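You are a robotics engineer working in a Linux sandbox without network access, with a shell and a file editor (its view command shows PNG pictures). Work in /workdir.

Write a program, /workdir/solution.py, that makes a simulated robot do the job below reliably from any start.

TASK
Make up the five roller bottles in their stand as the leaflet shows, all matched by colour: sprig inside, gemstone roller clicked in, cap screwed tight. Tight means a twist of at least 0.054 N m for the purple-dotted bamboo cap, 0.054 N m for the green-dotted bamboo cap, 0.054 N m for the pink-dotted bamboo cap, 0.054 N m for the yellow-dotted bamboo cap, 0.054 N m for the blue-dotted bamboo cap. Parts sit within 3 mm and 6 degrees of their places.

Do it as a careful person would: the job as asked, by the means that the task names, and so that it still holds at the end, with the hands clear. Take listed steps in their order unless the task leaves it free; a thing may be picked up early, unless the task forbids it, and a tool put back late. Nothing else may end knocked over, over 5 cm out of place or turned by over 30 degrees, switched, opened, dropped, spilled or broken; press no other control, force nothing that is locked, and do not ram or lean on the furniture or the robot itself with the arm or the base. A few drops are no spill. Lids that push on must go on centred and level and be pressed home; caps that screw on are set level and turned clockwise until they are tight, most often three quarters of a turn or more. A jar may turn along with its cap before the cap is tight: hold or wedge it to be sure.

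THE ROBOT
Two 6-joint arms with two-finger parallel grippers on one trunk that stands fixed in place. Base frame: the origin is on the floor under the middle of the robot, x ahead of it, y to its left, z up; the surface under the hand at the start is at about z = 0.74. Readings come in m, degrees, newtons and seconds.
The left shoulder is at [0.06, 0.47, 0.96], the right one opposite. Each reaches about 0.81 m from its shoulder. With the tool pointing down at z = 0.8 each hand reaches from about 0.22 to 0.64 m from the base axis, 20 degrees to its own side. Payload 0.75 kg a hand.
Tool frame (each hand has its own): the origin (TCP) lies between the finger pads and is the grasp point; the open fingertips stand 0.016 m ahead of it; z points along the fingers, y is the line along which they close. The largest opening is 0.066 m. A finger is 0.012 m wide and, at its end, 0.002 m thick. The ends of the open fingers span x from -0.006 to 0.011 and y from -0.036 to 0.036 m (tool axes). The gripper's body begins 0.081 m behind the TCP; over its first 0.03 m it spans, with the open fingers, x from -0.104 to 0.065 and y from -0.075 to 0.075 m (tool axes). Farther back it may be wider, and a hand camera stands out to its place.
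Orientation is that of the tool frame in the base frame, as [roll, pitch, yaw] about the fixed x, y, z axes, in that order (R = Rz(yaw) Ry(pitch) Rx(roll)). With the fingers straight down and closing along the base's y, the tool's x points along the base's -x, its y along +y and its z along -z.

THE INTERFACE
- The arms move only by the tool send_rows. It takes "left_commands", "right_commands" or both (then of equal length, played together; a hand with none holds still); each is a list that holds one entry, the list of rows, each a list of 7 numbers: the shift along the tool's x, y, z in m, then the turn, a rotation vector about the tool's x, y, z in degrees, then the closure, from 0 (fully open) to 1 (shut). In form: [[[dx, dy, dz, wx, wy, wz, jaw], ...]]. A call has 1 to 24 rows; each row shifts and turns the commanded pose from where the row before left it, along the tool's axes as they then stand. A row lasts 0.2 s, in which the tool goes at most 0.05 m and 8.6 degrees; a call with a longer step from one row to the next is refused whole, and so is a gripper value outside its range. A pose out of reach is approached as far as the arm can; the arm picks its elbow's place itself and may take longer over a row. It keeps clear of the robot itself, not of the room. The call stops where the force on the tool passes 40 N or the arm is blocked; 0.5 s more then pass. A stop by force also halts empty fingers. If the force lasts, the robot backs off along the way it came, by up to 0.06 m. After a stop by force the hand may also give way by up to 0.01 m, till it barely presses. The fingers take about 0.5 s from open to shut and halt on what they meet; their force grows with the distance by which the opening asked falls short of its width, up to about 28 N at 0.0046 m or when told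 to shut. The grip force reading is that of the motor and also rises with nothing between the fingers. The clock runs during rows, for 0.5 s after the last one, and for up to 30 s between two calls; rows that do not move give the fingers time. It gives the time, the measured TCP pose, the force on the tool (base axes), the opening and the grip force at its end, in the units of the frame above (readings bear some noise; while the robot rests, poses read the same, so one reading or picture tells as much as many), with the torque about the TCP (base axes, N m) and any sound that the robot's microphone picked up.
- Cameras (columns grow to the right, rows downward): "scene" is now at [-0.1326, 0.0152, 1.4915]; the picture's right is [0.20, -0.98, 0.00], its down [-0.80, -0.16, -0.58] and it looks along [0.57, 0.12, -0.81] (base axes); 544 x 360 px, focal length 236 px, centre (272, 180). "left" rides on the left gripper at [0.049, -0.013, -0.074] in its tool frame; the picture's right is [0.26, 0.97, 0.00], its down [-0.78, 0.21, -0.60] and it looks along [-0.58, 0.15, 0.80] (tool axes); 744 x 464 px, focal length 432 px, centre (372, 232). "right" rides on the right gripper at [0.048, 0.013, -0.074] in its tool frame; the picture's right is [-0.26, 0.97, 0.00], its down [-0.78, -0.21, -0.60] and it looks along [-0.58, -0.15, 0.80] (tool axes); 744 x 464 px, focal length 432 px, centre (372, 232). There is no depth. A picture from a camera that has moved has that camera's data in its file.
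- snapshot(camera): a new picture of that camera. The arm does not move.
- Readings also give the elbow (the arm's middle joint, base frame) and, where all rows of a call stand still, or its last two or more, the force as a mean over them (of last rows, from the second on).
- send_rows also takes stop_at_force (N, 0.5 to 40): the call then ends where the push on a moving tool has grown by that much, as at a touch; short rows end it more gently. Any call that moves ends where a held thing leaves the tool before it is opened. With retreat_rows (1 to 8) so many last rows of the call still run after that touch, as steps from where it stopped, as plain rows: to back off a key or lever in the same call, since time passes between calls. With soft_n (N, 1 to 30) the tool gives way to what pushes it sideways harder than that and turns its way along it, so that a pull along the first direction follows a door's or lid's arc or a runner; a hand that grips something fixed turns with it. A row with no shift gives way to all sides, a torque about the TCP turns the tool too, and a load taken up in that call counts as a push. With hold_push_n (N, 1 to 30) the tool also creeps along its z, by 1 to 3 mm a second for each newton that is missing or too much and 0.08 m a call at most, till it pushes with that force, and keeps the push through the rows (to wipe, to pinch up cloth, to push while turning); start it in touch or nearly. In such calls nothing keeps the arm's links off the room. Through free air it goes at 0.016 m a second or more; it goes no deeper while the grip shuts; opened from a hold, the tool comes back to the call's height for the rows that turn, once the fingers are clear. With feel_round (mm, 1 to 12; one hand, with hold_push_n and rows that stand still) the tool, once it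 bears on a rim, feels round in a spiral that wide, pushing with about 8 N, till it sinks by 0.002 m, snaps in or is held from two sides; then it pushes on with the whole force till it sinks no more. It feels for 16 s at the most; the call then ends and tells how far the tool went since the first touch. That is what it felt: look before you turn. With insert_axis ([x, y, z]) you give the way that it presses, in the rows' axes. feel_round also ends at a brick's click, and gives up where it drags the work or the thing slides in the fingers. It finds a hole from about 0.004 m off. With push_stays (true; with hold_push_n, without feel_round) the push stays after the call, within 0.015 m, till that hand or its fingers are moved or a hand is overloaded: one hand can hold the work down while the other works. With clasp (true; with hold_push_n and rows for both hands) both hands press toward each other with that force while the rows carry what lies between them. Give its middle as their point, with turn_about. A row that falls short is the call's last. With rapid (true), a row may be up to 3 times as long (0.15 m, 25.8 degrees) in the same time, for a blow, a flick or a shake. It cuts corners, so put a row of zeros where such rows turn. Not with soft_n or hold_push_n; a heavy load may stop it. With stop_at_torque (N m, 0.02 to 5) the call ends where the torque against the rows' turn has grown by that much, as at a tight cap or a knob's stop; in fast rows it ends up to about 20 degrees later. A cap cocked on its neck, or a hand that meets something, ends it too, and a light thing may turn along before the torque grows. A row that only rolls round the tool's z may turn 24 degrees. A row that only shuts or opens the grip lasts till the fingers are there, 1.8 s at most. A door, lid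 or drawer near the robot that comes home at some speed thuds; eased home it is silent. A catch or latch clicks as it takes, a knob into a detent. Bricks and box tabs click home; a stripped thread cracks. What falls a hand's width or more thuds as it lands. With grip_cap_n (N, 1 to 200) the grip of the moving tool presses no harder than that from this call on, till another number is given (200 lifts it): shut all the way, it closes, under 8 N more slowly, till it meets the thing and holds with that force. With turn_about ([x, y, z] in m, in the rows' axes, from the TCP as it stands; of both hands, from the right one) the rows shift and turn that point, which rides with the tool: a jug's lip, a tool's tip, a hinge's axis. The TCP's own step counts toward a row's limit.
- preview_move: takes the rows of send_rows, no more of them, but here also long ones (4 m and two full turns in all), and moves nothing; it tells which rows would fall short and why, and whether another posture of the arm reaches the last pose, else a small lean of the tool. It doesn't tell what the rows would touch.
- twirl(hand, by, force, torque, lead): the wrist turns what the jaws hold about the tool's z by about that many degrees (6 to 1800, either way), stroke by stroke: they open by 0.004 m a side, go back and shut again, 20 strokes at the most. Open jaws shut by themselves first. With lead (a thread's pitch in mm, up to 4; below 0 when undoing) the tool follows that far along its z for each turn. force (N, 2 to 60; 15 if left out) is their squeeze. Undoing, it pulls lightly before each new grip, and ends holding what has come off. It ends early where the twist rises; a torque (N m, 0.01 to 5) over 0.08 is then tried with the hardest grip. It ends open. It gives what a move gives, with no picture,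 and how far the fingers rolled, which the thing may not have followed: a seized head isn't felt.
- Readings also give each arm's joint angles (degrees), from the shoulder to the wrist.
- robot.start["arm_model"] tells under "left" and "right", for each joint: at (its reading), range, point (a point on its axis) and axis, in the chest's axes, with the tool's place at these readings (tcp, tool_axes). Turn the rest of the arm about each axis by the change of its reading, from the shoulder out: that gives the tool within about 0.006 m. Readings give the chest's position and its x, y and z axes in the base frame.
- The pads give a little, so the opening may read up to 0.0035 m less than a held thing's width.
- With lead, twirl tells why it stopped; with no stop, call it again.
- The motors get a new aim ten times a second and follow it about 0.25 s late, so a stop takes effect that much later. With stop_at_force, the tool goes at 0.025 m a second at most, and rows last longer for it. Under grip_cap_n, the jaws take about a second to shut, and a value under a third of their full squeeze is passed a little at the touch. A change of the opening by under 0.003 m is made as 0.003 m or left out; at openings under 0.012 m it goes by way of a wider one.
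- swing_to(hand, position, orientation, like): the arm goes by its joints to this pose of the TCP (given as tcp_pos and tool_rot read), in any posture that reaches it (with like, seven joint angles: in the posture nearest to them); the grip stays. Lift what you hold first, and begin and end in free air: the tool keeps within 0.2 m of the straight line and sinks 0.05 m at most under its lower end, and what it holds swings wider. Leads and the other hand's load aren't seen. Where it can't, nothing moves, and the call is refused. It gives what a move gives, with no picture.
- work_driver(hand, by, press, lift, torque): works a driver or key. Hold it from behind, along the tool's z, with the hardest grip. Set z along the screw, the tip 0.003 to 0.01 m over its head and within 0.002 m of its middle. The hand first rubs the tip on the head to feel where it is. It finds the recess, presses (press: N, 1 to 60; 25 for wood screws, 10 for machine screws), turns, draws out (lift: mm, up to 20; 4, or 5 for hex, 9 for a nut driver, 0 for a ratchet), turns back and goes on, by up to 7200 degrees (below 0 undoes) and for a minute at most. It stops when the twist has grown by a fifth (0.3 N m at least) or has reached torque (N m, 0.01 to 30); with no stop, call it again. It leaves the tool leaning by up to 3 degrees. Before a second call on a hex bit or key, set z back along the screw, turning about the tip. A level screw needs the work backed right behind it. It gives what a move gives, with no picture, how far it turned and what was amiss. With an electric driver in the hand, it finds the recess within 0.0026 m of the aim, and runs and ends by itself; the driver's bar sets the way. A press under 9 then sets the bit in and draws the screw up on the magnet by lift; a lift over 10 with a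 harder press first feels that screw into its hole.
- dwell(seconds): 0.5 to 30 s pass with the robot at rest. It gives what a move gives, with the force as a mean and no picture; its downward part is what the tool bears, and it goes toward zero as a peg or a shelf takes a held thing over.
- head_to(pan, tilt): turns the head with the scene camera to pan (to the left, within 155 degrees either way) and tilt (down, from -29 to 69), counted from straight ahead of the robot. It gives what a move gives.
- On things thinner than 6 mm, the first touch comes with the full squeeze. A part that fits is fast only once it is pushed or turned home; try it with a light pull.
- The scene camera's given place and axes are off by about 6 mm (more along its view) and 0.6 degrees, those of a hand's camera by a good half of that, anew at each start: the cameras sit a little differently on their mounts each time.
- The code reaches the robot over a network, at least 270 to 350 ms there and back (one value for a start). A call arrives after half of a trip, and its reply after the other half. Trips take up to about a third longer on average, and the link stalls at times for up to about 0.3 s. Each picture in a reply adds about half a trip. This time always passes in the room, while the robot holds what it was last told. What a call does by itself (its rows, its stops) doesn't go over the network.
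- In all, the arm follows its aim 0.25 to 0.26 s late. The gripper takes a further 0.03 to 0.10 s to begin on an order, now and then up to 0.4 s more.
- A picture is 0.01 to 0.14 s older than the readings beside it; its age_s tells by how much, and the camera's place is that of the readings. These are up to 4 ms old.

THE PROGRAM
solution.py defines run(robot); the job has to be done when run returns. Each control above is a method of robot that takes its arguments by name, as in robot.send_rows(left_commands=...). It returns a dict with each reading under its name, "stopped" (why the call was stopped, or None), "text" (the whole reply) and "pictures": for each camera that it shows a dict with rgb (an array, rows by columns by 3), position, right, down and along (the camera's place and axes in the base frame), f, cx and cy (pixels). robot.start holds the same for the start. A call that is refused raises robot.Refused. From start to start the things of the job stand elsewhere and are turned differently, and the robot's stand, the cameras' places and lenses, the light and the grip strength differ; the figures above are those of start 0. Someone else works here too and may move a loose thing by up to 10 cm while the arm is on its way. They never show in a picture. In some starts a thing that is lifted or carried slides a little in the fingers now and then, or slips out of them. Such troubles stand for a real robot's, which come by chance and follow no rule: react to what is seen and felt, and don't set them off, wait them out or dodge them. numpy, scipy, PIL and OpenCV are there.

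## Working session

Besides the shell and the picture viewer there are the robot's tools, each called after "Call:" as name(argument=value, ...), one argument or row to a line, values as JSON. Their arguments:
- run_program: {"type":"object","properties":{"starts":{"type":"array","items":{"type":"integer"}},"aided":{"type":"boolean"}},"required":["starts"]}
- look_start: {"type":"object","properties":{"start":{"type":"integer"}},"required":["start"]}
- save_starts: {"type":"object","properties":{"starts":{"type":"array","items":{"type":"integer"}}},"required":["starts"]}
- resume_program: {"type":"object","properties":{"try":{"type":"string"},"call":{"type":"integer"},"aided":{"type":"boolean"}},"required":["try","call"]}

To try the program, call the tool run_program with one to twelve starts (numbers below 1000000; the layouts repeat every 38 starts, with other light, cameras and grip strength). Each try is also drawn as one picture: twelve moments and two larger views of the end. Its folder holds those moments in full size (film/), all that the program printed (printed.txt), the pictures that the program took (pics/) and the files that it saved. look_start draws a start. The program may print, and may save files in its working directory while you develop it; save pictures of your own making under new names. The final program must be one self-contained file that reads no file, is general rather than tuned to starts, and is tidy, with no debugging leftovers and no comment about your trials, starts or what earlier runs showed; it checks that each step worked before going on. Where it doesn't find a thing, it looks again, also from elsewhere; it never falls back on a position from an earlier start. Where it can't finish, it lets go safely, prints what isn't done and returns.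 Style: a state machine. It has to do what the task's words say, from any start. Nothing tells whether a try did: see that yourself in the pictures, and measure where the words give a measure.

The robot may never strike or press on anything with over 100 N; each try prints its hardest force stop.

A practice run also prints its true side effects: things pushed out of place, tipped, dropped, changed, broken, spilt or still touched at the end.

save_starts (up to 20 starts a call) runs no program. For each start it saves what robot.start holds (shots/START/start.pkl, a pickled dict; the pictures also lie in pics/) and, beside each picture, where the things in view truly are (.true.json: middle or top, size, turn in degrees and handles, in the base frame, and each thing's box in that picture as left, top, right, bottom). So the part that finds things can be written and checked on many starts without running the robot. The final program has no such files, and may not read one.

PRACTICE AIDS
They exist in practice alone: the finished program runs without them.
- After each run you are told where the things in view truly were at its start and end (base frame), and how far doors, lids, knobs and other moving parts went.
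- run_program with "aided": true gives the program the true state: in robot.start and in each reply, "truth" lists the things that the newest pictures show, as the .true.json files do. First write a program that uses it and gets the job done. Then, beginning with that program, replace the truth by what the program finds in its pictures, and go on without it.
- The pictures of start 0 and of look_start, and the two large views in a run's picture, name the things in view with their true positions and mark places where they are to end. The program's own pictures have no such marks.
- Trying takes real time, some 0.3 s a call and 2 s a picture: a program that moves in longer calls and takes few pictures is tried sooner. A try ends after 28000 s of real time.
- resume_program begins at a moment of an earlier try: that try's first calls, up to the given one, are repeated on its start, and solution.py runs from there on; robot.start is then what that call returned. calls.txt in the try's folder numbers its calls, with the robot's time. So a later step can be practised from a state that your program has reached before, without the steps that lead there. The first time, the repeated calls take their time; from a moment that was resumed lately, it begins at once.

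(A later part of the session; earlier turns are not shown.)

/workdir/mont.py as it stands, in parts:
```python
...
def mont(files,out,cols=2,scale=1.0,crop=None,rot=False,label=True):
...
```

```bash
cd /workdir; ls; wc -l src/*; cat src/a_kin.py src/b_board.py
```

```text
cal.pkl
kin0.py
mock.py
mont.py
pics
runs
shots
solution.py
src
start0
stats_.py
t1.py
t2.py
t3.py
t4.py
t5.py
t6.py
t7.py
v
   89 src/a_kin.py
  234 src/b_board.py
  177 src/c_arm.py
   48 src/x1.py
   67 src/x2.py
   46 src/x3.py
   36 src/x4.py
   58 src/x_rig.py
  755 total
import numpy as np
import cv2
from scipy.spatial.transform import Rotation

UP = np.array([0.0, 0.0, 1.0])
SHOULDER = {"left": np.array([0.06, 0.47, 0.96]), "right": np.array([0.06, -0.47, 0.96])}
MIRROR = {"left": -1.0, "right": 1.0}
UPPER, FORE, HAND = np.hypot(0.0595, 0.3), 0.3, 0.1998
BEND = np.degrees(np.arctan2(0.0595, 0.3))
LOW = np.array([-175.0, -104.0, 2.0, -175.0, -105.0, -175.0])
HIGH = np.array([175.0, 70.0, 178.0, 175.0, 126.0, 175.0])


def unit(v):
    v = np.asarray(v, float)
    return v / (np.linalg.norm(v) + 1e-12)


def turn(axis, degrees):
    return Rotation.from_rotvec(unit(axis) * np.radians(degrees)).as_matrix()


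def rot_y(degrees):
    c, s = np.cos(np.radians(degrees)), np.sin(np.radians(degrees))
    return np.array([[c, 0, s], [0, 1, 0], [-s, 0, c]])


def rot_z(degrees):
    c, s = np.cos(np.radians(degrees)), np.sin(np.radians(degrees))
    return np.array([[c, -s, 0], [s, c, 0], [0, 0, 1]])


def rotvec(R):
    return Rotation.from_matrix(R).as_rotvec(degrees=True)


def from_rotvec(w):
    return Rotation.from_rotvec(w, degrees=True).as_matrix()


def pose(R, p):
    T = np.eye(4)
    T[:3, :3], T[:3, 3] = R, p
    return T


def inverse(T):
    return pose(T[:3, :3].T, -T[:3, :3].T @ T[:3, 3])


def apply(T, p):
    return np.asarray(p) @ T[:3, :3].T + T[:3, 3]


def forward(side, q):
    s = MIRROR[side]
    R1 = rot_z(s * q[0])
    elbow = SHOULDER[side] + R1 @ rot_y(q[1]) @ [0.0595, 0, 0.3]
    R3 = R1 @ rot_y(q[1] + q[2])
    wrist = elbow + R3[:, 2] * FORE
    R = R3 @ rot_z(s * q[3]) @ rot_y(q[4]) @ rot_z(s * q[5])
    return pose(R, wrist + R[:, 2] * HAND)


def joints_for(side, T):
    """Both wrist postures (elbow up) for a tool pose; empty if it is out of reach."""
    s = MIRROR[side]
    w = T[:3, 3] - T[:3, 2] * HAND - SHOULDER[side]
    d = np.linalg.norm(w)
    c = (d * d - UPPER ** 2 - FORE ** 2) / (2 * UPPER * FORE)
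    if abs(c) > 1:
        return []
    knee = np.arccos(c)
    q1 = np.degrees(np.arctan2(w[1], w[0]))
    lean = np.arctan2(np.hypot(w[0], w[1]), w[2]) - np.arctan2(FORE * np.sin(knee), UPPER + FORE * c)
    q2, q3 = np.degrees(lean) - BEND, np.degrees(knee) + BEND
    M = (rot_z(q1) @ rot_y(q2 + q3)).T @ T[:3, :3]
    out = []
    for flip in (1, -1):
        q5 = flip * np.degrees(np.arccos(np.clip(M[2, 2], -1, 1)))
        q4 = np.degrees(np.arctan2(flip * M[1, 2], flip * M[0, 2]))
        q6 = np.degrees(np.arctan2(flip * M[2, 1], -flip * M[2, 0]))
        out.append(np.array([s * q1, q2, q3, s * q4, q5, s * q6]))
    return out


def tool_axes(heading, lean, roll=0.0):
    """Fingers leaning `lean` degrees from straight down toward `heading`; roll 0 has the camera underneath."""
    return rot_z(heading) @ rot_y(180 - lean) @ rot_z(roll)


# ---------------------------------------------------------------- pictures and the work board
# Places are given in the board's frame: origin in the middle of its top, x away from the robot, y to the left.

BOARD_TOP, TABLE, CELL = 0.749, -0.009, 0.02
BOARD = (np.array([-0.14, -0.32, TABLE]), np.array([0.14, 0.32, 0.0]))
STAND = (np.array([0.008, -0.122, 0.0]), np.array([0.072, 0.122, 0.028]))
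SPRIG_STRIP = (np.array([-0.09, 0.116, 0.0]), np.array([-0.06, 0.3, 0.018]))
ROLLER_STRIP = (np.array([-0.09, -0.3, 0.0]), np.array([-0.06, -0.116, 0.012]))


class Picture:
    """A picture with its camera's pose (columns: right, down, along)."""

    def __init__(self, data):
        self.rgb = np.ascontiguousarray(data["rgb"])
        self.f, self.centre = data["f"], np.array([data["cx"], data["cy"]]) - 0.5
        u, _, v = np.linalg.svd(np.array([data["right"], data["down"], data["along"]]).T)
        self.given = self.T = pose(u @ v, data["position"])

    def project(self, points):
        p = (np.asarray(points) - self.T[:3, 3]) @ self.T[:3, :3]
        return p[..., :2] / np.maximum(p[..., 2:], 1e-3) * self.f + self.centre

    def lines(self, uv):
        d = (np.asarray(uv, float) - self.centre) / self.f
        return np.concatenate([d, np.ones_like(d[..., :1])], -1)

    def rays(self, uv):
        return self.lines(uv) @ self.T[:3, :3].T

    def on_level(self, uv, z):
        d = self.rays(uv)
        return self.T[:3, 3] + d * ((z - self.T[2, 3]) / np.minimum(d[..., 2:], -1e-3))

    def within(self, uv, margin=0):
        h, w = self.rgb.shape[:2]
        return (uv[..., 0] >= margin) & (uv[..., 0] <= w - 1 - margin) & (uv[..., 1] >= margin) & (uv[..., 1] <= h - 1 - margin)


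def sample(image, uv):
    """Bilinear values of an image at any array of pixel places."""
    flat = np.asarray(uv, np.float32).reshape(-1, 2)
    n = len(flat)
    flat = np.concatenate([flat, np.zeros((-n % 1024, 2), np.float32)]).reshape(-1, 1024, 2)
    out = cv2.remap(image, flat, None, cv2.INTER_LINEAR, borderMode=cv2.BORDER_REPLICATE)
    return out.reshape((-1,) + image.shape[2:])[:n].reshape(np.shape(uv)[:-1] + image.shape[2:])


def box_hit(origin, rays, box):
    """How far along each ray the box is met (inf where it is missed)."""
    with np.errstate(divide="ignore", invalid="ignore"):
        a, b = (box[0] - origin) / rays, (box[1] - origin) / rays
    near, far = np.minimum(a, b).max(-1), np.maximum(a, b).min(-1)
    return np.where((near <= far) & (near > 0), near, np.inf)


def blue_mask(rgb):
    s = cv2.GaussianBlur(rgb.astype(np.float32), (0, 0), 1.2) + 3
    return (s[..., 2] > 1.12 * s[..., 0]) & (s[..., 2] > 60) & (s[..., 1] > 1.04 * s[..., 0])


def shows_board(origin, rays):
    """Which rays end on the board's bare top."""
    seen = np.isfinite(box_hit(origin, rays, BOARD))
    for box in (STAND, SPRIG_STRIP, ROLLER_STRIP):
        seen &= ~np.isfinite(box_hit(origin, rays, box))
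    return seen


def find_board(picture):
    """The board's pose in the base frame from a head picture, and how well it matched (0 to 1)."""
    step = 0.004
    x, y = np.meshgrid(np.arange(0.05, 0.9, step), np.arange(-0.85, 0.85, step), indexing="ij")
    uv = picture.project(np.stack([x, y, np.full_like(x, BOARD_TOP)], -1))
    s = picture.rgb.astype(np.float32) + 8
    blueness = np.clip(np.log(s[..., 2] / s[..., 0]) / 0.2, -1, 1) * np.clip((s[..., 2] - 50) / 50, 0, 1)
    seen = sample(blueness, uv) * picture.within(uv).astype(np.float32)
    u, v = np.meshgrid(np.arange(-58, 59) * step, np.arange(-98, 99) * step, indexing="ij")
    best = (-1.0, None)
    for yaw in range(-16, 17, 2):
        p = np.stack([u, v, 0 * u], -1) @ rot_z(yaw)
        eye = np.array([-0.5, 0.0, 0.7])
        model = np.where(shows_board(eye, p - eye), 1.0, -1.0) * ((abs(p[..., 0]) < 0.165) & (abs(p[..., 1]) < 0.345))
        score = cv2.matchTemplate(seen, model.astype(np.float32), cv2.TM_CCORR) / np.abs(model).sum()
        i, j = np.unravel_index(score.argmax(), score.shape)
        if score[i, j] > best[0]:
            best = (float(score[i, j]), pose(rot_z(yaw), [x[i + 58, 0], y[0, j + 98], BOARD_TOP]))
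    return best[1], best[0]


def grid_points(picture, blue):
    """Points on the board's pale grid lines, with the lines' normals in the picture."""
    area = cv2.erode(blue.astype(np.uint8), np.ones((9, 9), np.uint8)) > 0
    if area.sum() < 3000:
        return np.zeros((0, 2)), np.zeros((0, 2))
    g = cv2.GaussianBlur(np.log(picture.rgb.astype(np.float32) @ np.float32([0.5, 0.4, 0.1]) + 5), (0, 0), 1.5)
    gx, gy = cv2.Sobel(g, -1, 1, 0, scale=1 / 8), cv2.Sobel(g, -1, 0, 1, scale=1 / 8)
    xx, yy, xy = (cv2.Sobel(g, -1, a, b, scale=1 / 4) for a, b in ((2, 0), (0, 2), (1, 1)))
    spread = np.hypot((xx - yy) / 2, xy)
    weight = np.clip(spread - (xx + yy) / 2, 0, 0.02) * area
    c, s, total = (cv2.GaussianBlur(a * weight, (0, 0), 2.5) for a in ((yy - xx) / 2, -xy, spread))
    angle = 0.5 * np.arctan2(s, c)
    nx, ny = np.cos(angle), np.sin(angle)
    curve = xx * nx * nx + 2 * xy * nx * ny + yy * ny * ny
    shift = -(gx * nx + gy * ny) / np.minimum(curve, -1e-6)
    ok = area & (curve < -4 * np.median(abs(xy[area]))) & (abs(shift) < 0.55) & (np.hypot(c, s) > 0.75 * total)
    v, u = np.nonzero(ok)
    normals = np.c_[nx[ok], ny[ok]]
    return np.c_[u, v] + normals * shift[ok][:, None], normals


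def fit_grid(picture, blue, rough):
    """The camera's pose from the grid, up to whole cells, with its information matrix; None if it isn't clear."""
    uv, normals = grid_points(picture, blue)
    if len(uv) < 300:
        return None
    R, c = picture.T[:3, :3], picture.T[:3, 3].copy()
    d = picture.lines(uv)
    planes = np.cross(d, np.c_[-normals[:, 1], normals[:, 0], 0 * uv[:, 0]])
    planes /= np.linalg.norm(planes, axis=1)[:, None]
    for scale in (0.12, 0.08, 0.05, 0.03, 0.03, 0.02, 0.02) if rough else (None,):
        W = planes @ R.T
        along = (abs(W[:, 1]) < abs(W[:, 0])).astype(int)
        r = W[np.arange(len(W)), along]
        if scale:
            J, w = np.cross(W, np.eye(3)[along]), 1 / (1 + (r / scale) ** 2) ** 2
            R = from_rotvec(np.degrees(np.linalg.solve(J.T @ (J * w[:, None]) + 1e-3 * np.eye(3), -J.T @ (w * r)))) @ R
    keep = (abs(r) < 0.07) & ((d @ R.T)[:, 2] < -0.25)
    d, k = d[keep], 1 - along[keep]
    i = np.arange(len(d))
    if min((k == 0).sum(), (k == 1).sum()) < 100:
        return None
    if rough:
        D = d @ R.T
        heights = c[2] + np.arange(-0.03, 0.03, 0.0005)
        waves = np.exp(2j * np.pi * heights[:, None] * (D[i, k] / -D[:, 2]) / CELL)
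        phases = np.stack([waves[:, k == 0].sum(1), waves[:, k == 1].sum(1)], 1)
        best = abs(phases).sum(1).argmax()
        found = -np.angle(phases[best]) * CELL / 2 / np.pi
        c = np.r_[found + np.round((c[:2] - found) / CELL) * CELL, heights[best]]
    for scale in (5, 4, 3, 3, 2, 2, 1.5, 1, 0.7, 0.5, 0.5):
        D = d @ R.T
        N = np.zeros((len(D), 3))
        N[i, k], N[:, 2] = c[2], np.round((c[k] - c[2] * D[i, k] / D[:, 2]) / CELL) * CELL - c[k]
        pixels = picture.f / np.linalg.norm((N @ R)[:, :2], axis=1)
        J = np.zeros((len(D), 6))
        J[:, :3], J[i, 3 + k], J[:, 5] = np.cross(D, N), -D[:, 2], D[i, k]
        J *= pixels[:, None]
        r = (N * D).sum(1) * pixels
        w = 1 / (1 + (r / scale) ** 2) ** 2
        H = J.T @ (J * w[:, None])
        step = np.linalg.solve(H + 1e-3 * np.eye(6), -J.T @ (w * r))
        R, c = from_rotvec(np.degrees(step[:3])) @ R, c + step[3:]
    if min((abs(r[k == 0]) < 1).mean(), (abs(r[k == 1]) < 1).mean()) < 0.75:
        return None
    return pose(R, c), H


def whole_cells(picture, blue, T):
    """The shift by whole cells at which the board's outline fits the picture; None if no shift stands out."""
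    v, u = np.mgrid[2:picture.rgb.shape[0]:4, 2:picture.rgb.shape[1]:4]
    free = v < 90 + 0.9 * np.maximum(0, 240 - abs(u - 372) * 1.2) + 260 * (abs(u - 372) < 120)
    u, v = u[free], v[free]
    rays = picture.lines(np.c_[u, v]) @ T[:3, :3].T
    shifts = [np.array([i, j, 0]) * CELL for i in range(-2, 3) for j in range(-2, 3)]
    wrong = np.array([(shows_board(T[:3, 3] + s, rays) != blue[v, u]).sum() for s in shifts])
    first, second = np.argsort(wrong)[:2]
    return shifts[first] if wrong[second] - wrong[first] > 60 else None


class Calibration:
    """Where a hand and its camera truly are for given readings: joint offsets, camera mount and arm base."""

    SPREAD = np.array([2.0] * 6 + [0.4] * 3 + [3.5] * 3 + [0.5, 0.5, 1.0] + [15.0, 15.0, 2.0])
    FLOOR = np.diag(np.r_[np.full(3, np.radians(0.03)), np.full(3, 0.00015)] ** 2)

    def __init__(self, side, board, mount):
        self.side, self.board, self.given_mount = side, board, mount
        self.views, self.errors, self.doubt = [], np.zeros(0), self.SPREAD
        self.use(np.zeros(18))

    def use(self, x):
        self.x, self.offsets = x, x[:6]
        self.mount = pose(np.eye(3), x[9:12] / 1000) @ self.given_mount @ pose(from_rotvec(x[6:9]), np.zeros(3))
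        about = SHOULDER[self.side]
        R = from_rotvec(x[12:15])
        self.from_base = inverse(self.board) @ pose(R, about - R @ about + x[15:18] / 1000)
        self.to_base = inverse(self.from_base)
        self.shoulder = apply(self.from_base, about)

    def tool(self, q):
        return self.from_base @ forward(self.side, q + self.offsets)

    def joints(self, T):
        return [q - self.offsets for q in joints_for(self.side, self.to_base @ T)]

    def learn(self, picture, q):
        """Adds what the grid in a picture tells; True if it was of use."""
        blue = blue_mask(picture.rgb)
        rough = len(self.views) < 5
        picture.T = self.tool(q) @ self.mount
        fit = fit_grid(picture, blue, rough)
        if fit is None:
            return False
        T, H = fit
        if rough:
            shift = whole_cells(picture, blue, T)
            if shift is None:
                return False
            T[:3, 3] += shift
        self.views.append((q, T, np.linalg.cholesky(np.linalg.inv(np.linalg.inv(H) * 2.0 + self.FLOOR)).T))
        self.refit()
        return True

    def misfit(self, x):
        self.use(x)
        seen = np.array([view[1] for view in self.views])
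        model = np.array([self.tool(view[0]) for view in self.views]) @ self.mount
        turns = Rotation.from_matrix(model[:, :3, :3] @ seen[:, :3, :3].transpose(0, 2, 1)).as_rotvec()
        return np.einsum("nij,nj->ni", np.array([view[2] for view in self.views]), np.c_[turns, model[:, :3, 3] - seen[:, :3, 3]])

    def refit(self):
        x = self.x.copy()
        for scale in (100.0, 20.0, 6.0, 4.0) if len(self.views) < 8 else (6.0, 4.0):
            r = self.misfit(x)
            J = np.stack([(self.misfit(x + step * 1e-3) - r).ravel() / 1e-3 for step in np.eye(18)], 1)
            w = np.repeat(1 / (1 + (r * r).sum(1) / scale ** 2), 6)
            prior = 1 / self.SPREAD ** 2
            H = J.T @ (J * w[:, None]) + np.diag(prior)
            x = x - np.linalg.solve(H, J.T @ (w * r.ravel()) + prior * x)
        self.errors = np.linalg.norm(self.misfit(x), axis=1)
        self.doubt = np.sqrt(np.diag(np.linalg.inv(H)))
```

```bash
cd /workdir; cat src/c_arm.py src/x_rig.py src/x4.py; cat mock.py mont.py
```

```text
# ---------------------------------------------------------------- one arm: readings, friction, moves

def jacobian(side, q):
    """Shift (m) and turn (rad) of the tool for a radian of each joint."""
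    s = MIRROR[side]
    R1 = rot_z(s * q[0])
    R3 = R1 @ rot_y(q[1] + q[2])
    R4 = R3 @ rot_z(s * q[3])
    tool_z = (R4 @ rot_y(q[4]))[:, 2]
    elbow = R1 @ rot_y(q[1]) @ [0.0595, 0, 0.3]
    wrist = elbow + R3[:, 2] * FORE
    axes = np.array([s * UP, R1[:, 1], R1[:, 1], s * R3[:, 2], R4[:, 1], s * tool_z])
    levers = wrist + tool_z * HAND - np.array([0 * UP, 0 * UP, elbow, wrist, wrist, wrist])
    return np.vstack([np.cross(axes, levers).T, axes.T])


def gravity_load(q):
    """The arm's weight on each joint, in the direction of its reading (N m, roughly)."""
    upper, fore = np.sin(np.radians(q[1] + BEND)) * UPPER, np.sin(np.radians(q[1] + q[2])) * FORE
    hand = (rot_y(q[1] + q[2]) @ rot_z(q[3]) @ rot_y(q[4]))[0, 2] * 0.1
    return 9.81 * np.array([0, 2.0 * upper + 1.15 * fore + 0.6 * hand, 1.15 * fore + 0.6 * hand, 0, 0, 0])


def rows_between(a, b, jaw, step=0.045, angle=8.0):
    w, shift = rotvec(a[:3, :3].T @ b[:3, :3]), b[:3, 3] - a[:3, 3]
    n = int(max(1, np.ceil(np.linalg.norm(shift) / step), np.ceil(np.linalg.norm(w) / angle)))
    return [[float(v) for v in (*(shift / n) @ (a[:3, :3] @ from_rotvec(w * i / n)), *(w / n), jaw)] for i in range(n)]


def blend(a, b, t):
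    return pose(a[:3, :3] @ from_rotvec(rotvec(a[:3, :3].T @ b[:3, :3]) * t), a[:3, 3] + (b[:3, 3] - a[:3, 3]) * t)


def moved(T, shift):
    return pose(T[:3, :3], T[:3, 3] + shift)


class Trouble(Exception):
    """A step went otherwise than it should."""


class Arm:
    DROOP, DROOP_PER_LOAD = np.array([0.0, 0.0, 0.0, 0.0, 0.0, 0.0]), np.array([0, 0.2, 0.15, 0, 0, 0])
    PLAY, PLAY_PER_LOAD = np.array([0.18, 0.2, 0.15, 0.15, 0.2, 0.2]), np.array([0, 0.09, 0.05, 0, 0, 0])

    def __init__(self, rig, side):
        self.rig, self.side = rig, side
        self.read(rig.robot.start)
        self.mount = inverse(forward(side, self.q)) @ Picture(rig.robot.start["pictures"][side]).given
        self.aim, self.jaw = self.q.copy(), 0.0
        self.trim = {1: np.zeros(6), -1: np.zeros(6)}
        self.cal = None

    def settle_on(self, q, T, weight):
        """Joint angles near q that give the pose T."""
        now = forward(self.side, q)
        scale = np.r_[np.full(3, 1 / 5e-5), np.full(3, weight)]
        J = np.radians(jacobian(self.side, q)) * scale[:, None]
        r = np.r_[T[:3, 3] - now[:3, 3], np.radians(rotvec(T[:3, :3] @ now[:3, :3].T))] * scale
        return q + np.linalg.solve(J.T @ J + np.eye(6) / 0.04 ** 2, J.T @ r)

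    def read(self, reply):
        s = self.side
        T = pose(Rotation.from_euler("xyz", reply[s + "_tool_rot"], degrees=True).as_matrix(), reply[s + "_tcp_pos"])
        self.q = self.settle_on(np.delete(reply[s + "_joint angles"], 2), T, 1500.0)
        self.width, self.squeeze = reply[s + "_width"], reply[s + "_gripper_force"]
        self.force = np.array(reply.get(s + "_mean force", reply[s + "_ft_force"]), float)
        self.torque = np.array(reply[s + "_ft_torque"], float)

    @property
    def T(self):
        return self.cal.tool(self.q)

    def joints(self, T, near=None):
        near = self.q if near is None else near
        options = [q for q in self.cal.joints(T) if (q > LOW).all() and (q < HIGH).all()]
        if not options:
            raise Trouble("out of reach")
        return min(options, key=lambda q: abs(q - near).max())

    def lead(self, q, way):
        """How far the aim must lie from joints that slide in these directions (0: held in the middle)."""
        load = gravity_load(q)
        trim = np.where(way > 0, self.trim[1], np.where(way < 0, self.trim[-1], (self.trim[1] + self.trim[-1]) / 2))
        return way * (self.PLAY + self.PLAY_PER_LOAD * abs(load)) - self.DROOP - self.DROOP_PER_LOAD * load + trim

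    def note_lag(self, before, aim_before):
        """Learns the friction from joints that have just slid freely."""
        way = np.sign(self.q - before)
        slid = (abs(self.q - before) > 0.15) & (way == np.sign(self.aim - aim_before))
        miss = np.clip(self.aim - self.q - self.lead(self.q, way), -0.8, 0.8)
        for sign in (1, -1):
            self.trim[sign] += 0.6 * miss * (slid & (way == sign))

    def rows(self, aims, jaw=None, step=0.045):
        self.jaw = self.jaw if jaw is None else jaw
        out = []
        for aim in aims:
            aim = np.clip(aim, LOW + 0.5, HIGH - 0.5)
            aim[2] = max(aim[2], BEND + 4)
            out += rows_between(forward(self.side, self.aim), forward(self.side, aim), self.jaw, step)
            self.aim = aim
        return out

    def send(self, aims, jaw=None, step=0.045, rest=0, **options):
        rows = self.rows(aims, jaw, step) + [[0.0] * 6 + [self.jaw]] * rest
        for i in range(0, len(rows), 24):
            reply = self.rig.call("send_rows", **{self.side + "_commands": [rows[i:i + 24]]}, **options)
            if reply["stopped"]:
                self.aim = self.q + self.lead(self.q, np.zeros(6))
                break
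        return reply

    def swing(self, q):
        before, aim_before = self.q, self.q + self.lead(self.q, np.zeros(6))
        aim = np.clip(q + self.lead(q, np.sign(q - self.q)), LOW + 0.5, HIGH - 0.5)
        T = forward(self.side, aim)
        reply = self.rig.call("swing_to", hand=self.side, position=[float(v) for v in T[:3, 3]], like=[float(v) for v in np.insert(aim, 2, 0)],
                              orientation=[float(v) for v in Rotation.from_matrix(T[:3, :3]).as_euler("xyz", degrees=True)])
        self.aim = aim
        if reply["stopped"]:
            self.aim = self.q + self.lead(self.q, np.zeros(6))
            raise Trouble("a swing was stopped: " + reply["stopped"])
        self.note_lag(before, aim_before)

    def aims_along(self, poses):
        """Aims that lead the joints through these poses, friction allowed for."""
        path, aims, lead = [self.q], [], self.aim - self.q
        for T in poses:
            path.append(self.joints(T, path[-1]))
        for a, b in zip(path, path[1:]):
            lead = np.where(abs(b - a) > 0.02, self.lead(b, np.sign(b - a)), lead)
            aims.append(b + lead)
        return aims

    def line(self, T, step=0.02, free=True, jaw=None, **options):
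        """Straight to T in rows of about that length."""
        start, before, aim_before = self.T, self.q, self.aim
        n = int(max(1, np.ceil(np.linalg.norm(T[:3, 3] - start[:3, 3]) / step), np.ceil(np.linalg.norm(rotvec(start[:3, :3].T @ T[:3, :3])) / 6)))
        reply = self.send(self.aims_along([blend(start, T, (i + 1) / n) for i in range(n)]), jaw, **options)
        if free and not reply["stopped"]:
            self.note_lag(before, aim_before)
        return reply

    def miss(self, T, point=None):
        """From where a point of the tool is to where T would have it."""
        point = np.zeros(3) if point is None else point
        return apply(T, point) - apply(self.T, point)

    def place(self, T, across=0.0004, height=0.001, point=None, tries=8):
        """Nudges the tool in free air until it is that near T."""
        for _ in range(tries):
            miss = self.miss(T, point)
            if np.hypot(*miss[:2]) < across and abs(miss[2]) < height:
                return True
            before, aim_before = self.q, self.aim
            goal = self.joints(T)
            way = np.sign(goal - self.q) * (abs(goal - self.q) > 0.025)
            self.send([np.where(way != 0, goal + self.lead(goal, way), self.aim)])
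            self.note_lag(before, aim_before)
            for sign in (1, -1):
                stuck = (way == sign) & (sign * (self.q - before) < 0.15) & (sign * (goal - self.q) > 0.03)
                self.trim[sign] += stuck * np.clip(0.7 * (goal - self.q), -0.25, 0.25)
        miss = self.miss(T, point)
        return np.hypot(*miss[:2]) < across and abs(miss[2]) < height

    def look(self, learn=True):
        picture = Picture(self.rig.call("snapshot", camera=self.side)["pictures"][self.side])
        picture.side, picture.width = self.side, self.width
        picture.q = self.settle_on(self.q, picture.given @ inverse(self.mount), 8000.0)
        if learn:
            self.cal.learn(picture, picture.q)
        picture.tool = self.cal.tool(picture.q)
        picture.T = picture.tool @ self.cal.mount
        return picture

import pickle,time
np.set_printoptions(precision=2,suppress=True,linewidth=190)
LOG=open('log.txt','w')
def log(*a): print(*a,file=LOG,flush=True)
class Rig:
    def __init__(self,robot,state=None):
        self.robot=robot;self.n=0;self.truth={};self.moves=[];self.pics=[]
        self.arms={s:Arm(self,s) for s in('left','right')}
        self.take(robot.start)
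    def take(self,r):
        for t in r.get('truth') or []: self.truth[t['name']]=t
    def call(self,name,**k):
        r=getattr(self.robot,name)(**k);self.n+=1;self.take(r);self.last=r
        if 'clock' in r:
            for a in self.arms.values(): a.read(r)
        if r.get('stopped'): log(self.n,'STOP',r['stopped'])
        for key in r:
            if 'sound' in key or 'heard' in key: log(self.n,key,r[key])
        return r
    def park_q(self,side): return np.array([25.,-25,110,0,75,0])
    def park(self,side): self.arms[side].swing(self.park_q(side))
    def view(self,arm,target,heading,tilt,dist,roll=0):
        """tool pose whose camera looks at target"""
        Rc=rot_z(heading)@rot_y(180-tilt)@rot_z(roll)@np.array([[0,-1,0],[1,0,0],[0,0,1.]])
        return pose(Rc,np.asarray(target)-Rc[:,2]*dist)@inverse(arm.cal.mount)
    def survey(self):
        for s in self.arms: self.park(s)
        self.call('head_to',pan=0,tilt=50)
        self.scene=Picture(self.call('snapshot',camera='scene')['pictures']['scene'])
        self.board,sc=find_board(self.scene);log('board',self.board[:3,3],sc)
        for s,a in self.arms.items(): a.cal=Calibration(s,self.board,a.mount)
        for s,a in self.arms.items():
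            m=-MIRROR[s]
            for x,y,head,tilt,dist,roll in [(0.0,0.1,0,25,.33,0),(0.0,0.25,10,20,.33,-20),(0.1,0.3,30,30,.33,0),(0.1,0.12,-20,30,.31,30),(-0.08,0.0,0,15,.3,60),(-0.08,0.15,0,10,.28,-90),(-0.08,0.3,20,10,.3,90),(0.0,0.2,0,-5,.24,150),(-0.03,0.1,-50,40,.26,0),(-0.03,0.2,50,35,.26,-40)]:
                tgt=np.array([x,y*m,0]);az=np.degrees(np.arctan2(*(tgt-a.cal.shoulder)[1::-1]))
                for k in range(8):
                    T=self.view(a,tgt,az+m*head*(1-k/8),tilt+4*k,dist,m*roll)
                    if T[2,3]<0.14: T[2,3]=0.14
                    try: q=a.joints(T,np.array([0,0,90,0,60,0]))
                    except Trouble: continue
                    if q[2]>25 and q[4]>10: break
                else: log('no view');continue
                self.go(a,q);p=a.look();self.pics.append(p)
                log(self.n,s,'view',q.round(0),T[:3,3],len(a.cal.views),'lag',a.q-a.aim)
            log(s,a.cal.x,a.cal.errors,a.cal.doubt);self.go(a,self.park_q(s))
    def go(self,a,q):
        q0=a.q;n=int(abs(q-q0).max()/70)+1
        for i in range(1,n+1):
            b=a.q;a.swing(q0+(q-q0)*i/n);self.moves.append((a.side,b,a.q,a.aim))
    def true(self,name):
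        t=self.truth[name];b=np.array([*self.origin,0.749])
        return np.array(t['centre'])-b,t['yaw'],t['tilt']
    @property
    def origin(self):
        p=self.board[:3,3];return np.round((p[:2]-[0.425,-0.015])/0.05)*0.05+[0.425,-0.015]
    def save(self):
        pickle.dump(dict(n=self.n,truth=self.truth,moves=self.moves,board=self.board,pics=[{k:v for k,v in p.__dict__.items()} for p in self.pics],cal={s:(a.cal.x,a.mount,a.cal.views,a.trim,a.aim,a.jaw) for s,a in self.arms.items()}),open('state.pkl','wb'))
def run(robot):
    rig=Rig(robot);rig.survey();L,R=rig.arms['left'],rig.arms['right']
    try:
        # photograph the right gripper with the left camera
        c=np.array([-0.08,-0.03,0.13])
        def shot(cam):
            p=cam.look(False);o=R if cam is L else L;p.other=o.T;p.other_w=o.width;rig.pics.append(p);log(rig.n,'shot')
        rig.go(R,R.joints(pose(tool_axes(45,30,0),c)))
        for roll,jaw in((45,0),(-45,0),(135,0),(-135,1),(45,1)):
            rig.go(R,R.joints(pose(tool_axes(45,30,roll),c)));R.send([R.aim],jaw=jaw,rest=3)
            for d in (0.2,0.33):
                rig.go(L,L.joints(rig.view(L,apply(R.T,[0,0,-0.05]),-70,60,d),np.array([0,0,90,0,60,0])));shot(L)
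        rig.go(L,rig.park_q('left'))
        # placing test and pressing test
        T=pose(tool_axes(40,35),[-0.05,-0.03,0.06]);rig.go(R,R.joints(moved(T,[0,0,0.05])));R.send([R.aim],jaw=1,rest=3)
        rng=np.random.default_rng(0)
        for i in range(8):
            X=moved(T,rng.normal(size=3)*0.003);n=rig.n
            R.line(X);log('line',R.miss(X)*1000)
            for k in range(6):
                ok=R.place(X,tries=1);log('   ',R.miss(X)*1000,R.q-R.joints(X))
                if ok: break
        log(R.trim)
        X=moved(T,[0,0,-0.04]);R.line(X,0.01);R.place(X);q0=R.q;a0=R.aim
        J=jacobian('right',q0);dq=np.degrees(np.linalg.solve(J,[0,0,-1,0,0,0]))
        for d in list(range(1,9))+[12,16,20,25,30,35,40,30,20,10,0]:
            r=R.send([a0+dq*d/1000],rest=4);log(rig.n,d,R.T[:3,3]*1000,R.force,'gap',R.aim-R.q,'tau',J.T@np.r_[R.force,R.torque])
            if r['stopped']: break
        R.line(T)
        # push the stand
        X=pose(tool_axes(0,35),[-0.015,-0.06,0.03]);R.line(moved(X,[0,0,0.03]));R.line(X);R.place(X)
        a0=R.aim;dq=np.degrees(np.linalg.solve(jacobian('right',R.q),[1,0,0,0,0,0]))
        for d in (5,10,14,18,22,26,0):
            R.send([a0+dq*d/1000],rest=4);log(rig.n,d,R.T[:3,3]*1000,R.force)
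        R.line(moved(X,[-0.02,0,0.1]));R.send([R.aim],jaw=0);R.look();log(rig.truth.get('roller bottle stand'))
    finally: rig.save()
import sys,pickle,json,runpy,numpy as np
sys.path.insert(0,'src')
from a_kin import *
class Mock:
    class Refused(Exception): pass
    def __init__(s,n):
        s.start=pickle.load(open(f'/workdir/shots/{n}/start.pkl','rb'))
        s.start['truth']=json.load(open(f'/workdir/shots/{n}/pics/000_scene.true.json'))['things']
        s.T={h:pose(Rotation.from_euler('xyz',s.start[h+'_tool_rot'],degrees=True).as_matrix(),s.start[h+'_tcp_pos']) for h in('left','right')}
        s.n=0;s.q={h:np.delete(s.start[h+'_joint angles'],2) for h in s.T};s.X={h:inverse(s.T[h])@pose(np.array([p['right'],p['down'],p['along']]).T,p['position']) for h,p in s.start['pictures'].items() if h in s.T}
    def rep(s):
        r=dict(s.start);r['pictures']={}
        for h,T in s.T.items():
            r[h+'_tcp_pos']=list(T[:3,3]);r[h+'_tool_rot']=list(Rotation.from_matrix(T[:3,:3]).as_euler('xyz',degrees=True))
            r[h+'_joint angles']=list(np.insert(min(joints_for(h,T),key=lambda q:abs(q-s.q[h]).max()),2,0));s.q[h]=np.delete(r[h+'_joint angles'],2)
        s.n+=1
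        return r
    def send_rows(s,**k):
        for h in s.T:
            if k.get(h+'_commands'):
                rows=k[h+'_commands'][0];assert 1<=len(rows)<=24
                for r in rows:
                    assert np.linalg.norm(r[:3])<=0.05 and (np.linalg.norm(r[3:6])<=8.6 or np.linalg.norm(r[3:5])<1e-6 and abs(r[5])<=24)
                    s.T[h]=s.T[h]@pose(from_rotvec(r[3:6]),r[:3])
                    if not joints_for(h,s.T[h]): print('OUT OF REACH',h,s.T[h][:3,3])
        return s.rep()
    def swing_to(s,hand,position,orientation,like=None):
        s.T[hand]=pose(Rotation.from_euler('xyz',orientation,degrees=True).as_matrix(),position)
        if like: s.q[hand]=np.delete(like,2)
        return s.rep()
    def pic(s,c):
        p=dict(s.start['pictures'][c])
        if c in s.T:
            C=s.T[c]@s.X[c];p.update(right=C[:3,0],down=C[:3,1],along=C[:3,2],position=C[:3,3],rgb=p['rgb']*0+30)
        return p
    def snapshot(s,camera): return {'pictures':{camera:s.pic(camera)},'text':'','truth':s.start['truth'],'stopped':None}
    def __getattr__(s,n): return lambda **k:s.rep()
if __name__=='__main__':
    import os;os.makedirs('/tmp/mk',exist_ok=True);m=Mock(int(sys.argv[1]));os.chdir('/tmp/mk')
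    runpy.run_path('/workdir/solution.py')['run'](m);print('calls',m.n)
import sys,cv2,numpy as np,glob
def mont(files,out,cols=2,scale=1.0,crop=None,rot=False,label=True):
    ims=[]
    for f in files:
        i=cv2.imread(f) if isinstance(f,str) else f
        if crop: i=i[crop[1]:crop[3],crop[0]:crop[2]]
        if rot: i=i[::-1,::-1]
        i=cv2.resize(i,None,fx=scale,fy=scale,interpolation=cv2.INTER_CUBIC if scale>=1 else cv2.INTER_AREA)
        if label and isinstance(f,str): cv2.putText(i,f.split('/')[-1][:-4],(3,14),0,0.5,(0,255,255),1)
        ims.append(i)
    h=max(i.shape[0] for i in ims);w=max(i.shape[1] for i in ims)
    ims=[cv2.copyMakeBorder(i,0,h-i.shape[0],0,w-i.shape[1],0) for i in ims]
    while len(ims)%cols: ims.append(np.zeros_like(ims[0]))
    cv2.imwrite(out,np.vstack([np.hstack(ims[k:k+cols]) for k in range(0,len(ims),cols)]))
if __name__=='__main__':
    # mont.py run cols scale crop ids...
    run=sorted(glob.glob(f'runs/{sys.argv[1]}*'))[-1];cols=int(sys.argv[2]);sc=float(sys.argv[3])
    crop=None if sys.argv[4]=='-' else [int(x) for x in sys.argv[4].split(',')]
    fs=[]
    for a in sys.argv[5:]:
        fs+=sorted(glob.glob(f'{run}/pics/{a}*.png')) or sorted(glob.glob(f'{run}/{a}*.png'))
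    mont(fs,'v/m.png',cols,sc,crop)
```

View /workdir/start0/pics/000_scene.png

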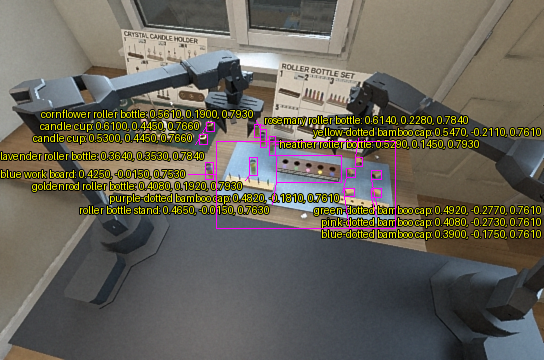

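```bash
cd /workdir; ls runs/009_start1/pics | head -80; python -c "
import pickle,cv2,numpy as np
from mont import mont
s=pickle.load(open('runs/009_start1/state.pkl','rb'))
ps=[p for p in s['pics'] if 'other' in p]
print(len(ps))
mont([p['rgb'][:,:,::-1].copy() for p in ps[0::2]]+[ps[1]['rgb'][:,:,::-1].copy()],'v/m.png',2,1.0)
"
```

```text
000_left.json
000_left.png
000_right.json
000_right.png
000_scene.json
000_scene.png
004_scene.json
004_scene.png
006_left.json
006_left.png
008_left.json
008_left.png
011_left.json
011_left.png
014_left.json
014_left.png
017_left.json
017_left.png
020_left.json
020_left.png
024_left.json
024_left.png
028_left.json
028_left.png
030_left.json
030_left.png
035_left.json
035_left.png
039_right.json
039_right.png
041_right.json
041_right.png
043_right.json
043_right.png
047_right.json
047_right.png
049_right.json
049_right.png
053_right.json
053_right.png
057_right.json
057_right.png
060_right.json
060_right.png
063_right.json
063_right.png
068_right.json
068_right.png
075_left.json
075_left.png
078_left.json
078_left.png
084_left.json
084_left.png
086_left.json
086_left.png
094_left.json
094_left.png
096_left.json
096_left.png
104_left.json
104_left.png
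106_left.json
106_left.png
114_left.json
114_left.png
116_left.json
116_left.png
214_right.json
214_right.png
10
```

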